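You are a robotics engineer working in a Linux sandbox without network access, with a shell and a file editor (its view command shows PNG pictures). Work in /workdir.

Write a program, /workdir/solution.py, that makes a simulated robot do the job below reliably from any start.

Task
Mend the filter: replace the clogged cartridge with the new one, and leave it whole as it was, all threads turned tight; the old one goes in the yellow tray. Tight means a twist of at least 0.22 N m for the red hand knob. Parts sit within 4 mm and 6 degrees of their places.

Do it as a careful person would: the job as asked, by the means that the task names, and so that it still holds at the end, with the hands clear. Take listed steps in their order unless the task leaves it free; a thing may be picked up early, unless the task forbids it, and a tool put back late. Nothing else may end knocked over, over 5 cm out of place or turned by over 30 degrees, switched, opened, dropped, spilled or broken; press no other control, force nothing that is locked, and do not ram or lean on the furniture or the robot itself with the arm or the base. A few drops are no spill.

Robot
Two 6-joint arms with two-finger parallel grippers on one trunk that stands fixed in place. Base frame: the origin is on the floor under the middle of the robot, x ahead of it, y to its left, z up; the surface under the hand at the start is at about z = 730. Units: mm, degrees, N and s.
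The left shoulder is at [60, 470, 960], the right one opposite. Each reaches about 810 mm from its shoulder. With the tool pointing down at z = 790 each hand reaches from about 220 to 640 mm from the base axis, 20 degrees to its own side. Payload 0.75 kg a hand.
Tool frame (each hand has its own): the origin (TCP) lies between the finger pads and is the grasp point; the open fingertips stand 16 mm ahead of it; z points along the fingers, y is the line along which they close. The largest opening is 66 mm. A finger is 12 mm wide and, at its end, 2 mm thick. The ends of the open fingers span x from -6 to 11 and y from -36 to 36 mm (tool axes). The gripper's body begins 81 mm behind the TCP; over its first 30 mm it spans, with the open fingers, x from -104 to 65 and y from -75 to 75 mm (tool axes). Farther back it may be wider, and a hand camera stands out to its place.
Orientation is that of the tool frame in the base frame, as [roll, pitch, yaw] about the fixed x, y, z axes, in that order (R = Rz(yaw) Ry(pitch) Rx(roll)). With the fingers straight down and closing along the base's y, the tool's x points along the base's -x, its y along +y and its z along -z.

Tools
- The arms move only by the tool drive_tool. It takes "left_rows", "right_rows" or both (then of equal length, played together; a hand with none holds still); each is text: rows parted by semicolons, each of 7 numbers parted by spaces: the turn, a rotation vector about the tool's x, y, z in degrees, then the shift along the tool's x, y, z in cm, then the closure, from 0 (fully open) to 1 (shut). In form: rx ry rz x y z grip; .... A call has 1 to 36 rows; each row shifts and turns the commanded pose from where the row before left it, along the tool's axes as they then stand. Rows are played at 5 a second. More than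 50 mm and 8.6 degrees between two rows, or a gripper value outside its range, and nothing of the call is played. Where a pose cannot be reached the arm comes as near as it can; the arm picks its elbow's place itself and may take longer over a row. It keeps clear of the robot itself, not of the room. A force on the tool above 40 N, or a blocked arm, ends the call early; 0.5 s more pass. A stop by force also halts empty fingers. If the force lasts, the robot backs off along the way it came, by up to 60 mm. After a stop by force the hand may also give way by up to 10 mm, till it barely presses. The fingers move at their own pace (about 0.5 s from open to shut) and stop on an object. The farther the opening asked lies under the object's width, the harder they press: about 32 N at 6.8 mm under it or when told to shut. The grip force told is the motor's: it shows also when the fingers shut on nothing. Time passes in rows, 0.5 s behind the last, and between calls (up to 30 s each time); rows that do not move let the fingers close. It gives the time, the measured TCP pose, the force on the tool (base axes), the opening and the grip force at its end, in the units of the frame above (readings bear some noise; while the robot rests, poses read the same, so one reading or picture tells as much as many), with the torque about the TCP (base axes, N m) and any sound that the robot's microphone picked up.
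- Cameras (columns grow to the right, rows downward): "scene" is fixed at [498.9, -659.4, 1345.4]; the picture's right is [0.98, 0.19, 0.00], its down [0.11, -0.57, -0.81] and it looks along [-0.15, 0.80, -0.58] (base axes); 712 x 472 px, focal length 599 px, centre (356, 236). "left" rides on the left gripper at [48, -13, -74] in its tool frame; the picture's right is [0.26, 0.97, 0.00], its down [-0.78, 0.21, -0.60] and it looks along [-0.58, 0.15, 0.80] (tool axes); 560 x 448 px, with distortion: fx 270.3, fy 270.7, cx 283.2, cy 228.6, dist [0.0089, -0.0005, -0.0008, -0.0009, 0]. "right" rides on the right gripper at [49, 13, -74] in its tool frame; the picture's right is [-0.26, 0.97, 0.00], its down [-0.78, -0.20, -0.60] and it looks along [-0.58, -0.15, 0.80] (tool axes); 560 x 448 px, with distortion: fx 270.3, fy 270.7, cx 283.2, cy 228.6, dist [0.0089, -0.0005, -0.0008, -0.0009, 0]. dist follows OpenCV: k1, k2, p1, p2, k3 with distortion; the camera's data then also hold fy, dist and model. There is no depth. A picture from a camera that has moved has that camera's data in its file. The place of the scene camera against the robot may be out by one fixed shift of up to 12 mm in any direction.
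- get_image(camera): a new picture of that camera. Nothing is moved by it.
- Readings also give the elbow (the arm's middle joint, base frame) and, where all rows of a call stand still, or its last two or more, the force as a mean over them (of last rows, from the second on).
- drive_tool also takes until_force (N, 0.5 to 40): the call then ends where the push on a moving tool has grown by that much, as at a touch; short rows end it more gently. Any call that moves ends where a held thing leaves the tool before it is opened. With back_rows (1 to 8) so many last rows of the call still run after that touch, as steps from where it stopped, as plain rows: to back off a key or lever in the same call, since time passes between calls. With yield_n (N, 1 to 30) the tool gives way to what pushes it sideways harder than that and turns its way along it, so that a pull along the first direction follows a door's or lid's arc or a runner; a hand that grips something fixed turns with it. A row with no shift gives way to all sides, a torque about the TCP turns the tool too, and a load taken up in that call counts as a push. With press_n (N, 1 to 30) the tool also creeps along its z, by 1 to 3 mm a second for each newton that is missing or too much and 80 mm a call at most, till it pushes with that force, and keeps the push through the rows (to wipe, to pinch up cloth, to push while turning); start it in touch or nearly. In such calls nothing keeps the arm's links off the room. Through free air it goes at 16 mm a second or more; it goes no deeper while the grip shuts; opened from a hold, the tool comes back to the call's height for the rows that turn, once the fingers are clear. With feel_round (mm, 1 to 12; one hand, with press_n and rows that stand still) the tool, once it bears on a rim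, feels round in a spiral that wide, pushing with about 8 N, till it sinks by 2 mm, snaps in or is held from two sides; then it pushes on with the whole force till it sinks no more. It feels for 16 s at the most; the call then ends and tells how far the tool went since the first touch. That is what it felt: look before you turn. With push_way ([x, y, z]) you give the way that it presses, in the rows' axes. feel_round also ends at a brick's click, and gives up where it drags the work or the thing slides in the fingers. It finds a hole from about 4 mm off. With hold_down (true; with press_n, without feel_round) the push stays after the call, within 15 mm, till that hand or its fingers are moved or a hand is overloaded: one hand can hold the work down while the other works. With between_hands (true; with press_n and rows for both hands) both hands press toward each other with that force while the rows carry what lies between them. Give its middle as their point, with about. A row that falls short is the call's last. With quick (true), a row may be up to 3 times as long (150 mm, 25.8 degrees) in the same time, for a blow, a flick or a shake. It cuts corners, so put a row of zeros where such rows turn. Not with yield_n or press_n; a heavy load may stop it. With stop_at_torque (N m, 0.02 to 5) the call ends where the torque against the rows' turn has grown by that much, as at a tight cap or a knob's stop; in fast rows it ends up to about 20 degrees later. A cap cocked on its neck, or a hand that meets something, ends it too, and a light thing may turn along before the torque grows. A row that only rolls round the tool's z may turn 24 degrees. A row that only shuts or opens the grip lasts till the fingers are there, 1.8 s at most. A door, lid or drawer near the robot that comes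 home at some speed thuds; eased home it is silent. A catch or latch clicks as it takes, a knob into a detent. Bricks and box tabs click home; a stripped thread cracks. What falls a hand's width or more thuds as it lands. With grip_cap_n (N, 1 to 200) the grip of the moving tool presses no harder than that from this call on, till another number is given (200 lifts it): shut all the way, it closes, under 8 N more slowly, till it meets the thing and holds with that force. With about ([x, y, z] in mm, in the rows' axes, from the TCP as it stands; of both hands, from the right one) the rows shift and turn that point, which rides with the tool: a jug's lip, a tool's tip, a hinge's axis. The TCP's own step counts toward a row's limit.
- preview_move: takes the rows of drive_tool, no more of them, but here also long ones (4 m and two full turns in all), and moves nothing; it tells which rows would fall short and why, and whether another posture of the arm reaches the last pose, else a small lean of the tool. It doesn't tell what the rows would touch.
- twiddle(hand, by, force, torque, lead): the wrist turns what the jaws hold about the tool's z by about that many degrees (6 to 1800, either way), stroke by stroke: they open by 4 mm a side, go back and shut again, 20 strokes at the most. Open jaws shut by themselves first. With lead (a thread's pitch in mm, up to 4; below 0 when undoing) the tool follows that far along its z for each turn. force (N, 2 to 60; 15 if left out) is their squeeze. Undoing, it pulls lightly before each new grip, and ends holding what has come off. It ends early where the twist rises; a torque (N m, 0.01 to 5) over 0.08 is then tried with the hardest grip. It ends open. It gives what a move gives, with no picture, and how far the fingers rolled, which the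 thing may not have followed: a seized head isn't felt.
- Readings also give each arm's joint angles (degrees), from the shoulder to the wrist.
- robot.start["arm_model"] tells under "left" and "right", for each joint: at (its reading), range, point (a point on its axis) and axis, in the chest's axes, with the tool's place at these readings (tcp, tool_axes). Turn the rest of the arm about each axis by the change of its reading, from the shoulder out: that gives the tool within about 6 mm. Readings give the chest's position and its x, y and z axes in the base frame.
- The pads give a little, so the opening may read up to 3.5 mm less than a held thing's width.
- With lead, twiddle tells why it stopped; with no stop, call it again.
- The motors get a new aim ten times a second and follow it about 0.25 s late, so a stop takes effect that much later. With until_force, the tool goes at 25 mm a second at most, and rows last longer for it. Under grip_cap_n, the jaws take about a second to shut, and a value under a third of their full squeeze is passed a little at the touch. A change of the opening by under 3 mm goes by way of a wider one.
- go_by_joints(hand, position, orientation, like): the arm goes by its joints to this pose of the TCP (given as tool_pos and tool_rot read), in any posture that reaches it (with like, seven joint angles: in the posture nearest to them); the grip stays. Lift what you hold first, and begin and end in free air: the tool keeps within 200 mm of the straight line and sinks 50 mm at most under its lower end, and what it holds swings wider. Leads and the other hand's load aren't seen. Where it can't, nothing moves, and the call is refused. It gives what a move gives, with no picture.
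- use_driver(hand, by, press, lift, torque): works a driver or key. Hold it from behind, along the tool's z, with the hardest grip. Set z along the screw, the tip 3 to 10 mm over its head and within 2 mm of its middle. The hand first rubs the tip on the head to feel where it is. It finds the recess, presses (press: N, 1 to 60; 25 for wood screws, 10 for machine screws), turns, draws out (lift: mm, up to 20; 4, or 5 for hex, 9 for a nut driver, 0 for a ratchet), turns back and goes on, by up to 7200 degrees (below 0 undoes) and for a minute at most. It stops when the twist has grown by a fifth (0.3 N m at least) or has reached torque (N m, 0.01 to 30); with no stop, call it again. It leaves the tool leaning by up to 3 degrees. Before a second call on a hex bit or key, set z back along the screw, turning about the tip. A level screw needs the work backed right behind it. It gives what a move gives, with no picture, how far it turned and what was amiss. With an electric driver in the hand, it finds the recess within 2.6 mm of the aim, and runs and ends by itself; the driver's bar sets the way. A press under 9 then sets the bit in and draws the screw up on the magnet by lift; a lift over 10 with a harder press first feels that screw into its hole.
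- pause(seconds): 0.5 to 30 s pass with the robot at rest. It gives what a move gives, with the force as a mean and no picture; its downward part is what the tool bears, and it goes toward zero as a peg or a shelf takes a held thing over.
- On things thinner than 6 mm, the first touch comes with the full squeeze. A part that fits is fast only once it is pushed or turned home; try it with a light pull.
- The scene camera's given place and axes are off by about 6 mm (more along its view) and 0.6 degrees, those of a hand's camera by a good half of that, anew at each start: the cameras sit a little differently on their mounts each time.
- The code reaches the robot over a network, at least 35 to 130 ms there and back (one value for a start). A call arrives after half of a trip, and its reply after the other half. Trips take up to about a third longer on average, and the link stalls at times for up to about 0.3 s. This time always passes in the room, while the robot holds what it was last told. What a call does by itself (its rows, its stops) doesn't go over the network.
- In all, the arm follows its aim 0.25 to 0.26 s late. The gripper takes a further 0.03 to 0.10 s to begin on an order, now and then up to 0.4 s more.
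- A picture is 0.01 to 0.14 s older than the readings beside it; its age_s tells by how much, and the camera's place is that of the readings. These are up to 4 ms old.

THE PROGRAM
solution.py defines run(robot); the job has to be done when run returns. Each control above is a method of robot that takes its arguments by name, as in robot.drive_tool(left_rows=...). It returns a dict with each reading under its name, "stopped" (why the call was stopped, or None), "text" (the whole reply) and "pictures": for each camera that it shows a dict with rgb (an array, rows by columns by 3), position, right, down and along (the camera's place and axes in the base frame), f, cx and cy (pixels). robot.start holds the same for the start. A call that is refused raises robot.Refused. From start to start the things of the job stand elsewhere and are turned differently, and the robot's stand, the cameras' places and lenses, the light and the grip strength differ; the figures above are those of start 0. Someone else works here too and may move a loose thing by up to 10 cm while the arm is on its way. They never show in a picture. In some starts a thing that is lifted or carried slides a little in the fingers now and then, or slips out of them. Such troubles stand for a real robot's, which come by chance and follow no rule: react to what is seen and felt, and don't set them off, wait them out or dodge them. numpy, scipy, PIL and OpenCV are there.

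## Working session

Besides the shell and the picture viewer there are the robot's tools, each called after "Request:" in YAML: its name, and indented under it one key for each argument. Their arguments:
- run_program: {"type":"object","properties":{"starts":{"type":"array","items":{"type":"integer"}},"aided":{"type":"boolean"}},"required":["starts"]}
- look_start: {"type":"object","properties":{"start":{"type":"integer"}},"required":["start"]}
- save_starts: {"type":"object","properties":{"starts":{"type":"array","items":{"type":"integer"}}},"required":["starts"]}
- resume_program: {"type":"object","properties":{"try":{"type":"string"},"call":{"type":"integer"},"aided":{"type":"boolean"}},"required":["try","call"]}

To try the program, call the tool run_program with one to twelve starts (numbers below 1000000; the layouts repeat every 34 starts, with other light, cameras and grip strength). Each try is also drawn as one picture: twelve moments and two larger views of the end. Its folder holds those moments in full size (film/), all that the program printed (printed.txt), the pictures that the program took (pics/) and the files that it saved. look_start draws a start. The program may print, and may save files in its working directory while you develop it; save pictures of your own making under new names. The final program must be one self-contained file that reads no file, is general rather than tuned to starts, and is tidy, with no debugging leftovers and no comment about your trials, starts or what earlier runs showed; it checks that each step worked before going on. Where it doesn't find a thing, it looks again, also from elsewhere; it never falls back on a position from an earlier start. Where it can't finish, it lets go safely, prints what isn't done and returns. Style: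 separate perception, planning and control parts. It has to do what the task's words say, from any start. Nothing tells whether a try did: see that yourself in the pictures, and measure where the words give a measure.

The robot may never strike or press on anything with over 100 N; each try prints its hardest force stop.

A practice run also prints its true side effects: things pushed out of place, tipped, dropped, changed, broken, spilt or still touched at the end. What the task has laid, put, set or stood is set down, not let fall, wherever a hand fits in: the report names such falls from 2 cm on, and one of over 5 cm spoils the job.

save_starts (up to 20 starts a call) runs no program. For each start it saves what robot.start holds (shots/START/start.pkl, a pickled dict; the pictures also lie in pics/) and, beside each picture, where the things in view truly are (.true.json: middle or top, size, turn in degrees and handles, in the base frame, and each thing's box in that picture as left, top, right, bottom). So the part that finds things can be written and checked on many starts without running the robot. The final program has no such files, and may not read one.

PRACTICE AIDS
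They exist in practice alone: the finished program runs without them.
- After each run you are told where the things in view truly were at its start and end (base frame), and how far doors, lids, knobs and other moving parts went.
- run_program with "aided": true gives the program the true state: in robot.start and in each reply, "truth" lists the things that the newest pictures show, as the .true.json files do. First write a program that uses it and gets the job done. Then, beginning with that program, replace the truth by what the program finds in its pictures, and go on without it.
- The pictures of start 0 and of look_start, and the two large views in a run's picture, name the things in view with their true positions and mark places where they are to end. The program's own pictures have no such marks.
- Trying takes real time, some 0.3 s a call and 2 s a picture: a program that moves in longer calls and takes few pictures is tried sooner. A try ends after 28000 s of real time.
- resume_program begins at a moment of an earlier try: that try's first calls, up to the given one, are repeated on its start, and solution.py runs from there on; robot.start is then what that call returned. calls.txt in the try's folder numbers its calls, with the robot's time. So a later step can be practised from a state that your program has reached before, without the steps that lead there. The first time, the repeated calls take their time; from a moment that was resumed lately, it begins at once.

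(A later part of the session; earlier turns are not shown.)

Request:
run_program:
  starts: [33]
  aided: true

```text
start 33: the program ran to its end; ended at 300 s after 197 calls; force stops 5, the hardest at 51 N; side effects: none; picture: runs/007_start33/film.png
truly, at the start (base frame, mm): new cartridge middle [470.0, -54.0, 784.0], turned -153.0 degrees; filter hood middle [420.0, 150.0, 834.0], turned -90.0 degrees; red hand knob middle [420.0, 150.0, 885.0], turned -90.0 degrees; clogged cartridge middle [420.0, 150.0, 804.0], turned -90.0 degrees; yellow tray top [420.0, 395.0, 746.0], turned -90.0 degrees; yellow tray middle [420.0, 395.0, 757.0], turned -90.0 degrees; dust filter pot middle [420.0, 150.0, 813.0], turned -90.0 degrees; filter kit board middle [410.0, 150.0, 736.0], turned -90.0 degrees
truly, at the end (base frame, mm): new cartridge middle [470.0, -54.0, 784.0], turned -153.0 degrees; filter hood middle [389.0, 117.0, 848.0], turned 167.0 degrees; red hand knob middle [404.0, 35.0, 760.0], turned 26.0 degrees; clogged cartridge middle [392.0, 119.0, 804.0], turned -107.0 degrees; yellow tray top [420.0, 395.0, 746.0], turned -90.0 degrees; dust filter pot middle [392.0, 119.0, 813.0], turned -106.0 degrees; filter kit board middle [410.0, 150.0, 736.0], turned -90.0 degrees; yellow tray middle [420.0, 395.0, 757.0], turned -90.0 degrees
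hood', [415.0, 157.0, 836.0], -152.0, 2)
176 pull t 268.6 p [  6.94   2.08 873.03] tilt [ 2.74 -1.65] [ -3.69  -0.37 106.24   6.94   2.08 -16.97] F [-0.8  0.2 -4.1] T [-0.15 -0.1   0.  ] w 38.9 32.4 
180 back t 276.2 p [ 11.44  -1.62 868.63] tilt [ 5.02 -3.73] [ -7.85   2.74 145.12  11.44  -1.62 -21.37] F [ 0.6 -2.   2.5] T [0.1  0.11 0.04] w 48.7 0.2 stopped in row 3 (left hand): the force on the tool passed its limit at 48 N (the readings are from after the stop); the commanded pose is now the measured one
181 grip t 277.6 p [ 12.34  -0.92 868.93] tilt [ 5.07 -3.82] [ -7.96   2.87 145.51  12.34  -0.92 -21.07] F [-2.2  2.9 -0.2] T [-0.07 -0.12 -0.02] w 37.4 32.7 
182 turned t 280.2 p [ -7.06  -5.22 870.73] tilt [ 2.5  -2.61] [ -2.13  -2.95 -20.98  -7.06  -5.22 -19.27] F [-11.8  12.2  11.1] T [-0.11 -0.25  0.17] w 4.3 3.5 stopped in row 11 (left hand): the force on the tool passed its limit at 40 N (the readings are from after the stop); the commanded pose is now the measured one
left joints allow a turn about the tool's z of: [190.0, -150.0] | stops so far: 4, the hardest at 48 N | stopped in row 11 (left hand): the force on the tool passed its limit at 40 N (the readings are from after the stop); the commanded pose is now the measured one [43.28 24.67 92.4  -0.84 57.64 23.17]
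183 look 39 0.3 err [ 0.54  1.86 -0.56 12.94 -8.42 -1.67] sd [0.3  0.29 0.35 0.55 4.59 1.22]
('red hand knob', [414.0, 40.0, 760.0], 28.0, 90) ('filter hood', [423.0, 139.0, 836.0], 5.0, 1)
184 pull t 281.5 p [ -9.26  -5.02 872.63] tilt [ 1.73 -2.35] [ -2.    -2.15 -21.28  -9.26  -5.02 -17.37] F [-10.6   7.4  -7.2] T [-0.19 -0.11  0.07] w 0.0 21.4 
188 back t 288.6 p [  6.64 -34.42 873.03] tilt [ 7.11 -8.21] [-12.37   7.29 142.32   6.64 -34.42 -16.97] F [ 1.5 -5.5  1.3] T [-0.21 -0.13  0.14] w 52.5 0.9 stopped in row 3 (left hand): the force on the tool passed its limit at 51 N (the readings are from after the stop); the commanded pose is now the measured one
190 look 46 0.31 err [ 0.69  2.24 -0.63 12.97 -8.38 -2.08] sd [0.2  0.5  0.12 1.65 1.94 0.7 ]
('red hand knob', [404.0, 35.0, 760.0], 26.0, 90)
192 look 51 0.32 err [ 0.63  2.13 -0.62 13.06 -8.37 -1.97] sd [0.14 0.5  0.09 1.66 1.96 0.62]
('red hand knob', [404.0, 35.0, 760.0], 26.0, 90)
194 look 92 0.35 err [ -0.08   5.56  -1.7   12.92 -10.36  -2.86] sd [0.44 0.87 0.11 2.23 1.37 1.27]
('red hand knob', [404.0, 35.0, 760.0], 26.0, 90)
197 look 139 0.47 err [ 1.04 -1.02  1.99  1.57  0.71  1.34] sd [0.13 0.21 0.12 0.77 1.42 0.91]
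```

```bash
cd /workdir; cut -c1-200 runs/007_start33/printed.txt | head -75
```

```text
3 look 187 0.61 err [ 0.76 -2.59  0.23  0.19 -6.49  0.95] sd [0.15 0.14 0.05 0.58 0.72 0.72]
5 look 147 0.57 err [ 0.93 -2.49 -0.13  0.02 -3.77 -0.01] sd [0.15 0.13 0.06 0.46 0.56 0.53]
6 mv t 8.9 p [ -0.98   1.03 937.59] tilt [-0.31  0.03] [ 0.03  0.31 -0.11 -0.98  1.03 -2.41] F [-5.4  5.8 -2.2] T [-0.08 -0.17  0.02] w 66.1 0.0 
7 pause t 11.0 p [ -0.58   0.83 937.89] tilt [-0.31  0.03] [ 0.03  0.31 -0.11 -0.58  0.83 -2.11] F [-4.5  3.9 -1.4] T [-0.1  -0.1   0.04] w 66.1 0.0 
8 pause t 13.0 p [ -0.18   0.83 937.99] tilt [-0.31  0.03] [ 0.03  0.31 -0.11 -0.18  0.83 -2.01] F [-5.2  4.2 -0.9] T [-0.08 -0.14  0.02] w 66.1 0.0 
9 pause t 15.1 p [  0.02   0.83 938.09] tilt [-0.31 -0.07] [-0.07  0.31 -0.11  0.02  0.83 -1.91] F [-4.3  4.3 -1.2] T [-0.06 -0.13  0.04] w 66.1 0.0 
10 pause t 17.2 p [  0.22   0.73 938.09] tilt [-0.31 -0.07] [-0.07  0.31 -0.01  0.22  0.73 -1.91] F [-3.6  2.3 -0.4] T [-0.06 -0.1   0.03] w 66.1 0.1 
15 st t 23.1 p [ -0.28  -0.47 940.49] tilt [0.09 0.23] [ 0.23 -0.09 -0.02 -0.28 -0.47  0.49] F [ 6.  -5.1 -0.2] T [0.04 0.12 0.01] w 66.1 0.1 
16 at t 25.5 p [ -0.18   0.03 893.49] tilt [ 0.09 -0.07] [-0.07 -0.09 -0.12 -0.18  0.03  3.49] F [0.2 0.5 2.8] T [ 0.13  0.14 -0.01] w 66.1 0.1 
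17 at t 26.6 p [  0.02  -0.27 889.09] tilt [ 0.09 -0.07] [-0.07 -0.09 -0.12  0.02 -0.27 -0.91] F [ 1.5 -1.5  3.5] T [0.13 0.15 0.  ] w 66.1 0.0 
18 look 63 0.43 err [ 0.95 -2.41 -0.3   0.11 -3.67  0.24] sd [0.19 0.18 0.17 0.48 0.48 0.7 ]
19 grip t 29.3 p [ -1.39  -0.07 886.14] tilt [-0.39  0.04] [ 0.04  0.39 -0.08 -1.39 -0.07 -3.86] F [-1.9  0.7  1.9] T [ 0.07 -0.08  0.  ] w 39.4 12.6 
22 grip t 33.6 p [ -0.79   0.23 885.34] tilt [-0.22  0.06] [  0.03   0.23 -11.67  -0.79   0.23  -4.66] F [-0.1 -1.9  2.8] T [ 0.06  0.   -0.01] w 38.6 12.8 
25 grip t 37.9 p [ -1.09   0.23 884.64] tilt [-0.37  0.09] [  0.01   0.38 -23.76  -1.09   0.23  -5.36] F [-3.4  1.7  0.3] T [ 0.03 -0.28  0.01] w 39.1 13.3 
28 grip t 42.2 p [ -1.19   1.13 884.54] tilt [-0.5   0.32] [  0.16   0.58 -35.75  -1.19   1.13  -5.46] F [-0.6  0.7  2.3] T [-0.02  0.1  -0.05] w 39.1 12.5 
31 grip t 46.5 p [ -0.79   0.93 884.74] tilt [-0.38  0.3 ] [  0.13   0.48 -47.86  -0.79   0.93  -5.26] F [-5.7  5.1  2.1] T [-0.15  0.09  0.02] w 38.6 12.8 
34 grip t 51.6 p [ -0.49   1.13 884.64] tilt [-0.5   0.18] [ -0.1    0.54 -59.88  -0.49   1.13  -5.36] F [-0.3  1.   2.5] T [-0.07  0.23  0.04] w 39.7 13.1 
37 grip t 56.2 p [ -0.09   1.83 884.44] tilt [-0.44  0.33] [  0.01   0.58 -71.99  -0.09   1.83  -5.56] F [-4.   2.9  2. ] T [-0.15  0.15  0.02] w 38.3 16.8 
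[ 40.19  30.44  80.01   2.41  71.37 -44.09]
45 grip t 66.9 p [  0.21  -0.07 889.94] tilt [ 0.   -0.06] [ -0.03   0.07 145.02   0.21  -0.07  -0.06] F [-1.2  1.4  3.3] T [-0.18 -0.14  0.01] w 36.8 32.8 
46 turned t 70.5 p [  0.21   0.03 890.64] tilt [-0.27 -0.28] [  0.05   0.44 104.68   0.21   0.03   0.64] F [-2.1 -0.1  2.2] T [-0.18 -0.33 -0.05] w 36.8 32.5 
left joints allow a turn about the tool's z of: [320.0, -30.0] [ 40.17  29.88  79.72   2.83  71.63 144.18]
47 look 108 0.61 err [ 1.2  -2.1  -0.32  0.28 -3.3   0.05] sd [0.12 0.31 0.08 1.02 0.38 0.4 ]
('red hand knob', [420.0, 150.0, 886.0], -130.0, 0) ('filter hood', [420.0, 150.0, 834.0], -90.0, 0)
48 pull t 71.8 p [ -0.12   1.8  891.45] tilt [-0.87  0.3 ] [  1.01   0.34 104.89  -0.12   1.8    1.45] F [ -2.6   2.3 -18.4] T [-0.2 -0.2  0. ] w 36.8 33.3 
56 back t 83.7 p [  1.48  -0.1  891.65] tilt [-0.04 -0.12] [ -0.     0.17 145.09   1.48  -0.1    1.65] F [-0.8 -0.4  1.7] T [-0.1  -0.21  0.03] w 49.6 0.1 
57 grip t 85.1 p [  0.98   0.2  890.95] tilt [-0.23 -0.23] [  0.2    0.38 145.2    0.98   0.2    0.95] F [ 3.3 -4.3  9.7] T [ 0.33 -0.09  0.02] w 36.5 32.9 
58 turned t 88.7 p [  0.78  -0.6  891.55] tilt [-0.14 -0.52] [ -0.23   0.57 104.34   0.78  -0.6    1.55] F [ 3.6 -4.8  5.8] T [ 0.05 -0.08 -0.05] w 36.0 32.8 
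left joints allow a turn about the tool's z of: [320.0, -30.0] [ 40.19  29.56  80.05   2.94  70.98 143.83]
59 look 110 0.61 err [ 1.16 -2.04 -0.33  0.41 -3.43 -0.03] sd [0.09 0.23 0.07 0.75 0.28 0.31]
('red hand knob', [420.0, 150.0, 887.0], -174.0, 0) ('filter hood', [420.0, 151.0, 834.0], -90.0, 0)
60 pull t 89.9 p [  0.01   0.97 892.77] tilt [-0.63 -0.09] [  0.52   0.52 105.06   0.01   0.97   2.77] F [ -1.2   0.9 -17.8] T [-0.22 -0.34  0.01] w 36.0 33.1 
68 back t 102.0 p [ -0.39   1.57 889.17] tilt [-0.23  0.19] [  0.37  -0.14 144.79  -0.39   1.57  -0.83] F [-5.4  4.9 -0.1] T [-0.09 -0.1  -0.01] w 50.2 0.1 
69 grip t 103.4 p [ -1.29   0.27 888.97] tilt [-0.43  0.08] [  0.57   0.07 144.8   -1.29   0.27  -1.03] F [-2.9  0.9  1.1] T [-0.02 -0.13 -0.02] w 34.5 33.0 
70 turned t 107.0 p [ -0.39   0.77 889.87] tilt [-0.58 -0.32] [  0.31   0.7  103.74  -0.39   0.77  -0.13] F [ 2.3 -2.7 10.3] T [ 0.11 -0.21 -0.1 ] w 34.2 32.2 
left joints allow a turn about the tool's z of: [320.0, -30.0] [ 40.13  29.59  80.32   3.    71.13 143.15]
71 look 96 0.55 err [ 1.2  -2.03 -0.38  0.54 -3.15 -0.1 ] sd [0.08 0.21 0.06 0.72 0.26 0.27]
('red hand knob', [419.0, 150.0, 888.0], 143.0, 0) ('filter hood', [419.0, 151.0, 834.0], -90.0, 0)
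72 pull t 108.2 p [ -1.36   1.75 890.1 ] tilt [-0.85 -0.05] [  0.74   0.65 104.21  -1.36   1.75   0.1 ] F [ -2.4  -0.8 -17.1] T [-0.28 -0.62  0.02] w 34.2 31.8 
80 back t 120.6 p [ -0.76   0.35 892.7 ] tilt [-0.27  0.01] [  0.35   0.1  144.74  -0.76   0.35   2.7 ] F [ 4.7 -3.6 -0.6] T [ 0.14  0.08 -0.01] w 50.2 0.1 
81 grip t 122.0 p [ -0.66   0.55 892.7 ] tilt [-0.13  0.04] [  0.18   0.01 144.74  -0.66   0.55   2.7 ] F [ 4.  -3.1 -0.3] T [-0.01  0.14  0.01] w 35.1 33.6 
82 turned t 125.5 p [ -1.36  -0.05 893.9 ] tilt [-0.15  0.03] [  0.16   0.08 104.01  -1.36  -0.05   3.9 ] F [ 1.  -0.6 -1.2] T [-0.04  0.02 -0.08] w 35.1 33.5 
left joints allow a turn about the tool's z of: [320.0, -30.0] [ 40.53  29.19  80.15   2.46  71.53 144.06]
83 look 92 0.51 err [ 1.18 -2.1  -0.37  0.49 -3.16 -0.15] sd [0.08 0.2  0.06 0.71 0.29 0.25]
('red hand knob', [418.0, 151.0, 889.0], 103.0, 0) ('filter hood', [418.0, 152.0, 834.0], -92.0, 0)
84 pull t 126.8 p [ -2.61   0.54 894.75] tilt [-0.54  0.19] [  0.63   0.21 104.13  -2.61   0.54   4.75] F [ -4.8   4.  -13.3] T [-0.09 -0.19  0.  ] w 35.1 33.2 
92 back t 138.7 p [  2.89  -2.06 896.75] tilt [ 0.42 -0.34] [ -0.67   0.25 144.63   2.89  -2.06   6.75] F [-4.5  3.5 -0.9] T [ 0.05  0.1  -0.01] w 50.2 0.1 
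93 grip t 140.1 p [  2.79  -2.56 896.55] tilt [ 0.62 -0.23] [ -0.88   0.05 144.72   2.79  -2.56   6.55] F [-3.2  1.9  4.6] T [ 0.18  0.19 -0.04] w 35.1 33.3 
94 turned t 143.7 p [  0.39  -4.06 896.55] tilt [-0.02 -0.27] [ -0.18   0.26 103.6    0.39  -4.06   6.55] F [-3.8  3.2  5.8] T [ 0.23  0.32 -0.04] w 35.1 32.9 
left joints allow a turn about the tool's z of: [320.0, -30.0] [ 40.68  29.62  78.88   2.63  72.14 143.78]
95 look 96 0.51 err [ 1.19 -2.11 -0.35  0.38 -3.09 -0.13] sd [0.08 0.2  0.06 0.71 0.29 0.25]
('red hand knob', [419.0, 151.0, 890.0], 62.0, 0) ('filter hood', [419.0, 152.0, 834.0], -92.0, 0)
96 pull t 144.9 p [ -0.02  -3.99 896.77] tilt [-0.1  -0.29] [ -0.12   0.33 103.73  -0.02  -3.99   6.77] F [ -1.6   0.5 -15.7] T [-0.2  -0.24 -0.01] w 35.1 32.9 
102 back t 154.5 p [  0.38  -0.19 895.37] tilt [-0.16 -0.15] [  0.14   0.26 144.98   0.38  -0.19   5.37] F [ 4.3 -3.7 -0.6] T [0.12 0.16 0.  ] w 50.2 0.0 
103 grip t 155.9 p [  0.78   0.01 895.57] tilt [ 0.03 -0.41] [ -0.2    0.51 145.06   0.78   0.01   5.57] F [ 3.9 -3.6 -0.3] T [ 0.26 -0.22  0.03] w 36.5 33.4 
104 turned t 159.4 p [ -0.02  -0.99 896.97] tilt [-0.09 -0.71] [ -0.43   0.71 104.11  -0.02  -0.99   6.97] F [-1.2  0.1 -5.5] T [ 0.02 -0.18 -0.02] w 36.5 32.7 
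left joints allow a turn about the tool's z of: [320.0, -30.0] [ 40.27  29.03  79.82   3.05  71.59 143.7 ]
105 look 95 0.51 err [ 1.23 -2.11 -0.34  0.4  -3.05 -0.08] sd [0.08 0.2  0.06 0.7  0.28 0.24]
('red hand knob', [419.0, 151.0, 891.0], -62.0, 0) ('filter hood', [419.0, 152.0, 834.0], -92.0, 0)
106 pull t 160.7 p [ -0.8    1.55 897.92] tilt [-0.69  0.07] [  0.68   0.42 104.76  -0.8    1.55   7.92] F [ -7.8   5.7 -20.3] T [-0.15 -0.23 -0.03] w 36.5 32.5 
112 back t 170.3 p [ -0.1    0.05 895.32] tilt [-0.26 -0.04] [  0.31   0.16 144.69  -0.1    0.05   5.32] F [ 5.1 -4.  -1.1] T [ 0.02 -0.02 -0.04] w 50.5 0.1 
113 grip t 172.2 p [  0.2    0.75 895.22] tilt [-0.04 -0.08] [  0.01   0.11 144.68   0.2    0.75   5.22] F [ 5.6 -5.3 -0.4] T [ 0.23  0.07 -0.04] w 35.1 32.7 
114 turned t 175.7 p [ -1.1   -0.45 896.62] tilt [-0.41 -0.72] [ -0.15   0.94 103.51  -1.1   -0.45   6.62] F [ 1.9 -4.4 -9.4] T [ 0.09 -0.18 -0.05] w 35.1 32.7 
left joints allow a turn about the tool's z of: [310.0, -30.0] [ 40.21  28.97  80.     3.3   71.67 142.96]
115 look 92 0.5 err [ 1.24 -2.1  -0.33  0.29 -3.06 -0.12] sd [0.08 0.19 0.06 0.69 0.29 0.23]
('red hand knob', [418.0, 152.0, 892.0], -113.0, 0) ('filter hood', [418.0, 153.0, 834.0], -93.0, 0)
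116 pull t 177.0 p [ -1.11   2.04 897.98] tilt [-0.93 -0.25] [  0.67   0.88 104.16  -1.11   2.04   7.98] F [ -3.1   1.9 -17.6] T [-0.2  -0.22 -0.01] w 35.1 32.8 
120 back t 184.2 p [  0.09  -0.46 896.58] tilt [-0.12  0.36] [  0.3   -0.41 144.6    0.09  -0.46   6.58] F [-5.2  4.2 -1. ] T [-0.04 -0.12  0.  ] w 50.2 0.1 
121 grip t 185.6 p [  0.39   0.24 896.38] tilt [-0.14  0.5 ] [  0.38  -0.58 144.61   0.39   0.24   6.38] F [-5.7  4.9 -0.1] T [-0.16 -0.18 -0.02] w 35.4 32.7 
122 turned t 189.2 p [ -0.61  -0.66 897.18] tilt [-0.8   0.02] [  0.73   0.55 103.67  -0.61  -0.66   7.18] F [-2.2 -1.1  1.9] T [0.19 0.15 0.  ] w 35.4 32.8 
left joints allow a turn about the tool's z of: [310.0, -30.0] [ 40.31  29.55  78.9    2.96  72.95 143.33]
123 look 86 0.47 err [ 1.22 -2.12 -0.33  0.32 -3.04  0.  ] sd [0.07 0.19 0.06 0.68 0.3  0.24]
('red hand knob', [419.0, 152.0, 893.0], -153.0, 1) ('filter hood', [418.0, 152.0, 834.0], -93.0, 0)
124 pull t 190.4 p [  0.92   1.56 901.5 ] tilt [-0.74 -0.12] [  0.59   0.63 104.06   0.92   1.56  11.5 ] F [ 0.2  0.7 -4.6] T [-0.16 -0.09  0.  ] w 35.4 32.8 
125 look 86 0.47 err [ 1.24 -2.13 -0.32  0.27 -2.97  0.  ] sd [0.08 0.19 0.06 0.69 0.34 0.24]
```

```bash
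cd /workdir; ls; ls runs runs/007_start33 runs/007_start33/pics; wc -l src/*.py dev/*.py; sed -n 70,200p runs/007_start33/printed.txt
```

```text
__pycache__
dev
pics
runs
shots
solution.py
src
start0
runs:
002_start1
005_start33
006_start33
007_start33

runs/007_start33:
calls.txt
film
film.png
log.pkl
pics
printed.txt
solution.py

runs/007_start33/pics:
000_left.json
000_left.png
000_right.json
000_right.png
000_scene.json
000_scene.png
004_left.json
004_left.png
006_left.json
006_left.png
022_left.json
022_left.png
059_left.json
059_left.png
073_left.json
073_left.png
088_left.json
088_left.png
103_left.json
103_left.png
118_left.json
118_left.png
129_left.json
129_left.png
141_left.json
141_left.png
151_left.json
151_left.png
153_left.json
153_left.png
162_left.json
162_left.png
164_left.json
164_left.png
176_left.json
176_left.png
190_left.json
190_left.png
192_left.json
192_left.png
200_left.json
200_left.png
209_left.json
209_left.png
218_left.json
218_left.png
226_left.json
226_left.png
228_left.json
228_left.png
230_left.json
230_left.png
231_scene.json
231_scene.png
233_right.json
233_right.png
  126 src/a_head.py
  237 src/b_vision.py
  149 src/d_control.py
   30 dev/e1.py
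   26 dev/e2.py
   39 dev/e3.py
   23 dev/kin.py
   29 dev/lib.py
   14 dev/mont.py
   33 dev/rec.py
   40 dev/t1.py
   12 dev/t2.py
   13 dev/t3.py
   34 dev/v0.py
  113 dev/v1.py
   45 dev/xlib.py
  963 total
122 turned t 189.2 p [ -0.61  -0.66 897.18] tilt [-0.8   0.02] [  0.73   0.55 103.67  -0.61  -0.66   7.18] F [-2.2 -1.1  1.9] T [0.19 0.15 0.  ] w 35.4 32.8 
left joints allow a turn about the tool's z of: [310.0, -30.0] [ 40.31  29.55  78.9    2.96  72.95 143.33]
123 look 86 0.47 err [ 1.22 -2.12 -0.33  0.32 -3.04  0.  ] sd [0.07 0.19 0.06 0.68 0.3  0.24]
('red hand knob', [419.0, 152.0, 893.0], -153.0, 1) ('filter hood', [418.0, 152.0, 834.0], -93.0, 0)
124 pull t 190.4 p [  0.92   1.56 901.5 ] tilt [-0.74 -0.12] [  0.59   0.63 104.06   0.92   1.56  11.5 ] F [ 0.2  0.7 -4.6] T [-0.16 -0.09  0.  ] w 35.4 32.8 
125 look 86 0.47 err [ 1.24 -2.13 -0.32  0.27 -2.97  0.  ] sd [0.08 0.19 0.06 0.69 0.34 0.24]
('red hand knob', [420.0, 155.0, 897.0], -153.0, 1)
130 back t 199.2 p [ -0.83   0.53 897.1 ] tilt [-0.17  0.04] [  0.23   0.01 144.91  -0.83   0.53   7.1 ] F [-0.7  0.8  0.6] T [-0.13 -0.07  0.02] w 50.2 0.1 
131 grip t 200.6 p [ -0.03   1.43 896.9 ] tilt [-0.19  0.18] [  0.32  -0.15 144.91  -0.03   1.43   6.9 ] F [ 3.3 -2.1  6.2] T [0.14 0.1  0.02] w 36.0 32.9 
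132 turned t 202.6 p [ 17.87  26.33 899.  ] tilt [0.41 1.48] [  1.5    0.77 -84.89  17.87  26.33   9.  ] F [5.3 4.  0.6] T [0.01 0.16 0.04] w 0.0 25.9 stopped in row 8 (left hand): the held thing left the tool; the commanded pose is now the measured one
left joints allow a turn about the tool's z of: [120.0, -220.0] | stopped in row 8 (left hand): the held thing left the tool; the commanded pose is now the measured one [ 37.24  29.01  79.43   0.85  73.12 -47.68]
133 look 122 0.47 err [ 1.32 -2.48 -0.55 -1.33 -9.14  0.06] sd [0.12 0.15 0.07 0.59 0.51 0.23]
('red hand knob', [414.0, 156.0, 892.0], 134.0, 0) ('filter hood', [414.0, 156.0, 834.0], -88.0, 0)
134 pull t 204.0 p [ 13.37  15.46 908.86] tilt [0.93 0.59] [  1.17  -0.31 -85.86  13.37  15.46  18.86] F [ 0.5  1.5 -4. ] T [-0.06 -0.15  0.04] w 0.0 25.4 
135 look 118 0.45 err [ 1.33 -2.39 -0.37 -1.63 -9.12  0.09] sd [0.12 0.11 0.07 0.47 0.42 0.21]
('red hand knob', [414.0, 156.0, 892.0], 134.0, 0)
143 back t 214.5 p [ -0.23   0.58 898.59] tilt [-0.07  0.05] [  0.11  -0.04 147.56  -0.23   0.58   8.59] F [ 1.6 -1.4  2.1] T [0.07 0.17 0.  ] w 50.5 0.0 
144 grip t 216.1 p [ -3.13  -3.52 897.19] tilt [-0.03 -0.2 ] [ -0.04   0.27 146.95  -3.13  -3.52   7.19] F [ 2.  -4.7  5.6] T [ 0.1   0.17 -0.02] w 35.1 33.5 
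145 turned t 219.7 p [ -5.13  -6.22 897.19] tilt [-0.06 -0.24] [ -0.11   0.27 106.6   -5.13  -6.22   7.19] F [-1.4 -3.2  0.1] T [0.03 0.1  0.03] w 34.8 32.4 
left joints allow a turn about the tool's z of: [320.0, -20.0] [ 40.47  28.75  80.29   2.96  71.78 146.45]
146 look 76 0.4 err [ 0.92  2.92 -0.18 17.9  -7.73 -5.19] sd [0.15 0.46 0.11 1.49 0.51 0.84]
('red hand knob', [414.0, 156.0, 893.0], 77.0, 2) ('filter hood', [415.0, 156.0, 834.0], -89.0, 0)
147 pull t 221.1 p [ 15.8   -1.33 895.21] tilt [-5.33 -0.36] [  4.76   4.01 107.37  15.8   -1.33   5.21] F [-0.6 -1.3 -3.1] T [-0.12 -0.11  0.01] w 34.8 32.8 
155 back t 234.3 p [  0.7   -0.13 894.11] tilt [-0.1  -0.06] [  0.1    0.11 147.14   0.7   -0.13   4.11] F [ 4.7 -4.1 -1.4] T [0.13 0.15 0.02] w 49.9 0.1 
156 grip t 235.7 p [  4.1    4.87 895.21] tilt [0.21 0.25] [ -0.18  -0.4  147.64   4.1    4.87   5.21] F [ 3.2  2.8 -0.3] T [-0.05 -0.17  0.02] w 35.4 33.1 
157 turned t 239.4 p [  6.9    7.37 900.31] tilt [0.83 0.02] [ -0.77  -0.59 107.57   6.9    7.37  10.31] F [ 6.   1.5 -0.2] T [ 0.09 -0.13 -0.02] w 35.4 33.0 
left joints allow a turn about the tool's z of: [320.0, -20.0] [ 41.92  22.98  88.17  -2.    65.44 150.39]
158 look 76 0.47 err [ 0.7   2.05 -0.43 15.59 -7.56 -2.08] sd [0.13 0.39 0.1  1.41 0.68 0.52]
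('red hand knob', [413.0, 154.0, 891.0], 35.0, 6) ('filter hood', [415.0, 156.0, 834.0], -90.0, 0)
159 pull t 240.7 p [ -0.01   0.64 908.22] tilt [ 1.21 -1.  ] [ -1.82   0.11 107.23  -0.01   0.64  18.22] F [-1.3  2.2 -3.4] T [-0.05 -0.05  0.03] w 35.4 33.0 
160 look 97 0.48 err [ 0.72  1.71 -0.44 14.9  -8.13 -1.27] sd [0.11 0.35 0.08 1.32 0.4  0.39]
('red hand knob', [408.0, 147.0, 896.0], 35.0, 5)
164 back t 249.0 p [  4.6    3.87 869.33] tilt [1.41 0.02] [ -1.8   -0.56 146.97   4.6    3.87 -20.67] F [-1.8  1.5  0.9] T [-0.16 -0.1  -0.01] w 50.5 0.0 stopped in row 3 (left hand): the force on the tool passed its limit at 40 N (the readings are from after the stop); the commanded pose is now the measured one
165 grip t 250.4 p [  4.5    3.67 869.63] tilt [1.47 0.1 ] [ -1.84  -0.69 146.98   4.5    3.67 -20.37] F [-1.8  1.6  0.7] T [-0.17 -0.07  0.01] w 39.4 32.1 
166 turned t 254.0 p [  7.6    5.47 871.93] tilt [1.54 0.06] [ -1.4   -1.12 107.29   7.6    5.47 -18.07] F [-0.6  0.6 -1. ] T [-0.04 -0.09 -0.03] w 38.6 29.9 
left joints allow a turn about the tool's z of: [320.0, -20.0] | stops so far: 1, the hardest at 40 N [ 41.69  26.42  89.17  -1.89  61.53 150.22]
167 look 62 0.43 err [ 0.57  1.86 -0.5  13.04 -8.29 -1.61] sd [0.12 0.29 0.1  0.88 0.68 0.42]
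('red hand knob', [414.0, 40.0, 760.0], 28.0, 90) ('filter hood', [415.0, 157.0, 836.0], -120.0, 1)
168 pull t 255.2 p [  5.24   5.51 874.09] tilt [1.08 0.24] [ -0.85  -0.97 107.42   5.24   5.51 -15.91] F [ 4.7 -0.8 -4. ] T [ 0.1   0.05 -0.02] w 38.6 30.2 
172 back t 262.4 p [  8.14   2.31 868.89] tilt [ 3.19 -1.95] [ -4.83   1.26 146.18   8.14   2.31 -21.11] F [-1.5  0.4  1.4] T [-0.05 -0.09 -0.01] w 49.6 0.0 stopped in row 3 (left hand): the force on the tool passed its limit at 48 N (the readings are from after the stop); the commanded pose is now the measured one
173 grip t 263.8 p [  8.34   2.51 869.09] tilt [ 3.25 -1.86] [ -4.87   1.12 146.29   8.34   2.51 -20.91] F [-1.7  1.3 -0.8] T [-0.2  -0.07 -0.02] w 39.1 32.7 
174 turned t 267.3 p [  6.84   2.41 871.09] tilt [ 3.   -1.88] [ -4.09  -0.35 105.91   6.84   2.41 -18.91] F [ 0.7 -0.6  1.1] T [ 0.14  0.22 -0.02] w 38.9 32.5 
left joints allow a turn about the tool's z of: [320.0, -20.0] | stops so far: 2, the hardest at 48 N [ 41.76  25.55  90.87  -1.67  58.3  148.93]
175 look 67 0.43 err [ 0.54  1.86 -0.56 12.94 -8.42 -1.67] sd [0.1  0.23 0.08 0.71 0.72 0.34]
('red hand knob', [414.0, 40.0, 760.0], 28.0, 90) ('filter hood', [415.0, 157.0, 836.0], -152.0, 2)
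176 pull t 268.6 p [  6.94   2.08 873.03] tilt [ 2.74 -1.65] [ -3.69  -0.37 106.24   6.94   2.08 -16.97] F [-0.8  0.2 -4.1] T [-0.15 -0.1   0.  ] w 38.9 32.4 
180 back t 276.2 p [ 11.44  -1.62 868.63] tilt [ 5.02 -3.73] [ -7.85   2.74 145.12  11.44  -1.62 -21.37] F [ 0.6 -2.   2.5] T [0.1  0.11 0.04] w 48.7 0.2 stopped in row 3 (left hand): the force on the tool passed its limit at 48 N (the readings are from after the stop); the commanded pose is now the measured one
181 grip t 277.6 p [ 12.34  -0.92 868.93] tilt [ 5.07 -3.82] [ -7.96   2.87 145.51  12.34  -0.92 -21.07] F [-2.2  2.9 -0.2] T [-0.07 -0.12 -0.02] w 37.4 32.7 
182 turned t 280.2 p [ -7.06  -5.22 870.73] tilt [ 2.5  -2.61] [ -2.13  -2.95 -20.98  -7.06  -5.22 -19.27] F [-11.8  12.2  11.1] T [-0.11 -0.25  0.17] w 4.3 3.5 stopped in row 11 (left hand): the force on the tool passed its limit at 40 N (the readings are from after the stop); the commanded pose is now the measured one
left joints allow a turn about the tool's z of: [190.0, -150.0] | stops so far: 4, the hardest at 48 N | stopped in row 11 (left hand): the force on the tool passed its limit at 40 N (the readings are from after the stop); the commanded pose is now the measured one [43.28 24.67 92.4  -0.84 57.64 23.17]
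183 look 39 0.3 err [ 0.54  1.86 -0.56 12.94 -8.42 -1.67] sd [0.3  0.29 0.35 0.55 4.59 1.22]
('red hand knob', [414.0, 40.0, 760.0], 28.0, 90) ('filter hood', [423.0, 139.0, 836.0], 5.0, 1)
184 pull t 281.5 p [ -9.26  -5.02 872.63] tilt [ 1.73 -2.35] [ -2.    -2.15 -21.28  -9.26  -5.02 -17.37] F [-10.6   7.4  -7.2] T [-0.19 -0.11  0.07] w 0.0 21.4 
188 back t 288.6 p [  6.64 -34.42 873.03] tilt [ 7.11 -8.21] [-12.37   7.29 142.32   6.64 -34.42 -16.97] F [ 1.5 -5.5  1.3] T [-0.21 -0.13  0.14] w 52.5 0.9 stopped in row 3 (left hand): the force on the tool passed its limit at 51 N (the readings are from after the stop); the commanded pose is now the measured one
190 look 46 0.31 err [ 0.69  2.24 -0.63 12.97 -8.38 -2.08] sd [0.2  0.5  0.12 1.65 1.94 0.7 ]
('red hand knob', [404.0, 35.0, 760.0], 26.0, 90)
192 look 51 0.32 err [ 0.63  2.13 -0.62 13.06 -8.37 -1.97] sd [0.14 0.5  0.09 1.66 1.96 0.62]
('red hand knob', [404.0, 35.0, 760.0], 26.0, 90)
194 look 92 0.35 err [ -0.08   5.56  -1.7   12.92 -10.36  -2.86] sd [0.44 0.87 0.11 2.23 1.37 1.27]
('red hand knob', [404.0, 35.0, 760.0], 26.0, 90)
197 look 139 0.47 err [ 1.04 -1.02  1.99  1.57  0.71  1.34] sd [0.13 0.21 0.12 0.77 1.42 0.91]
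```

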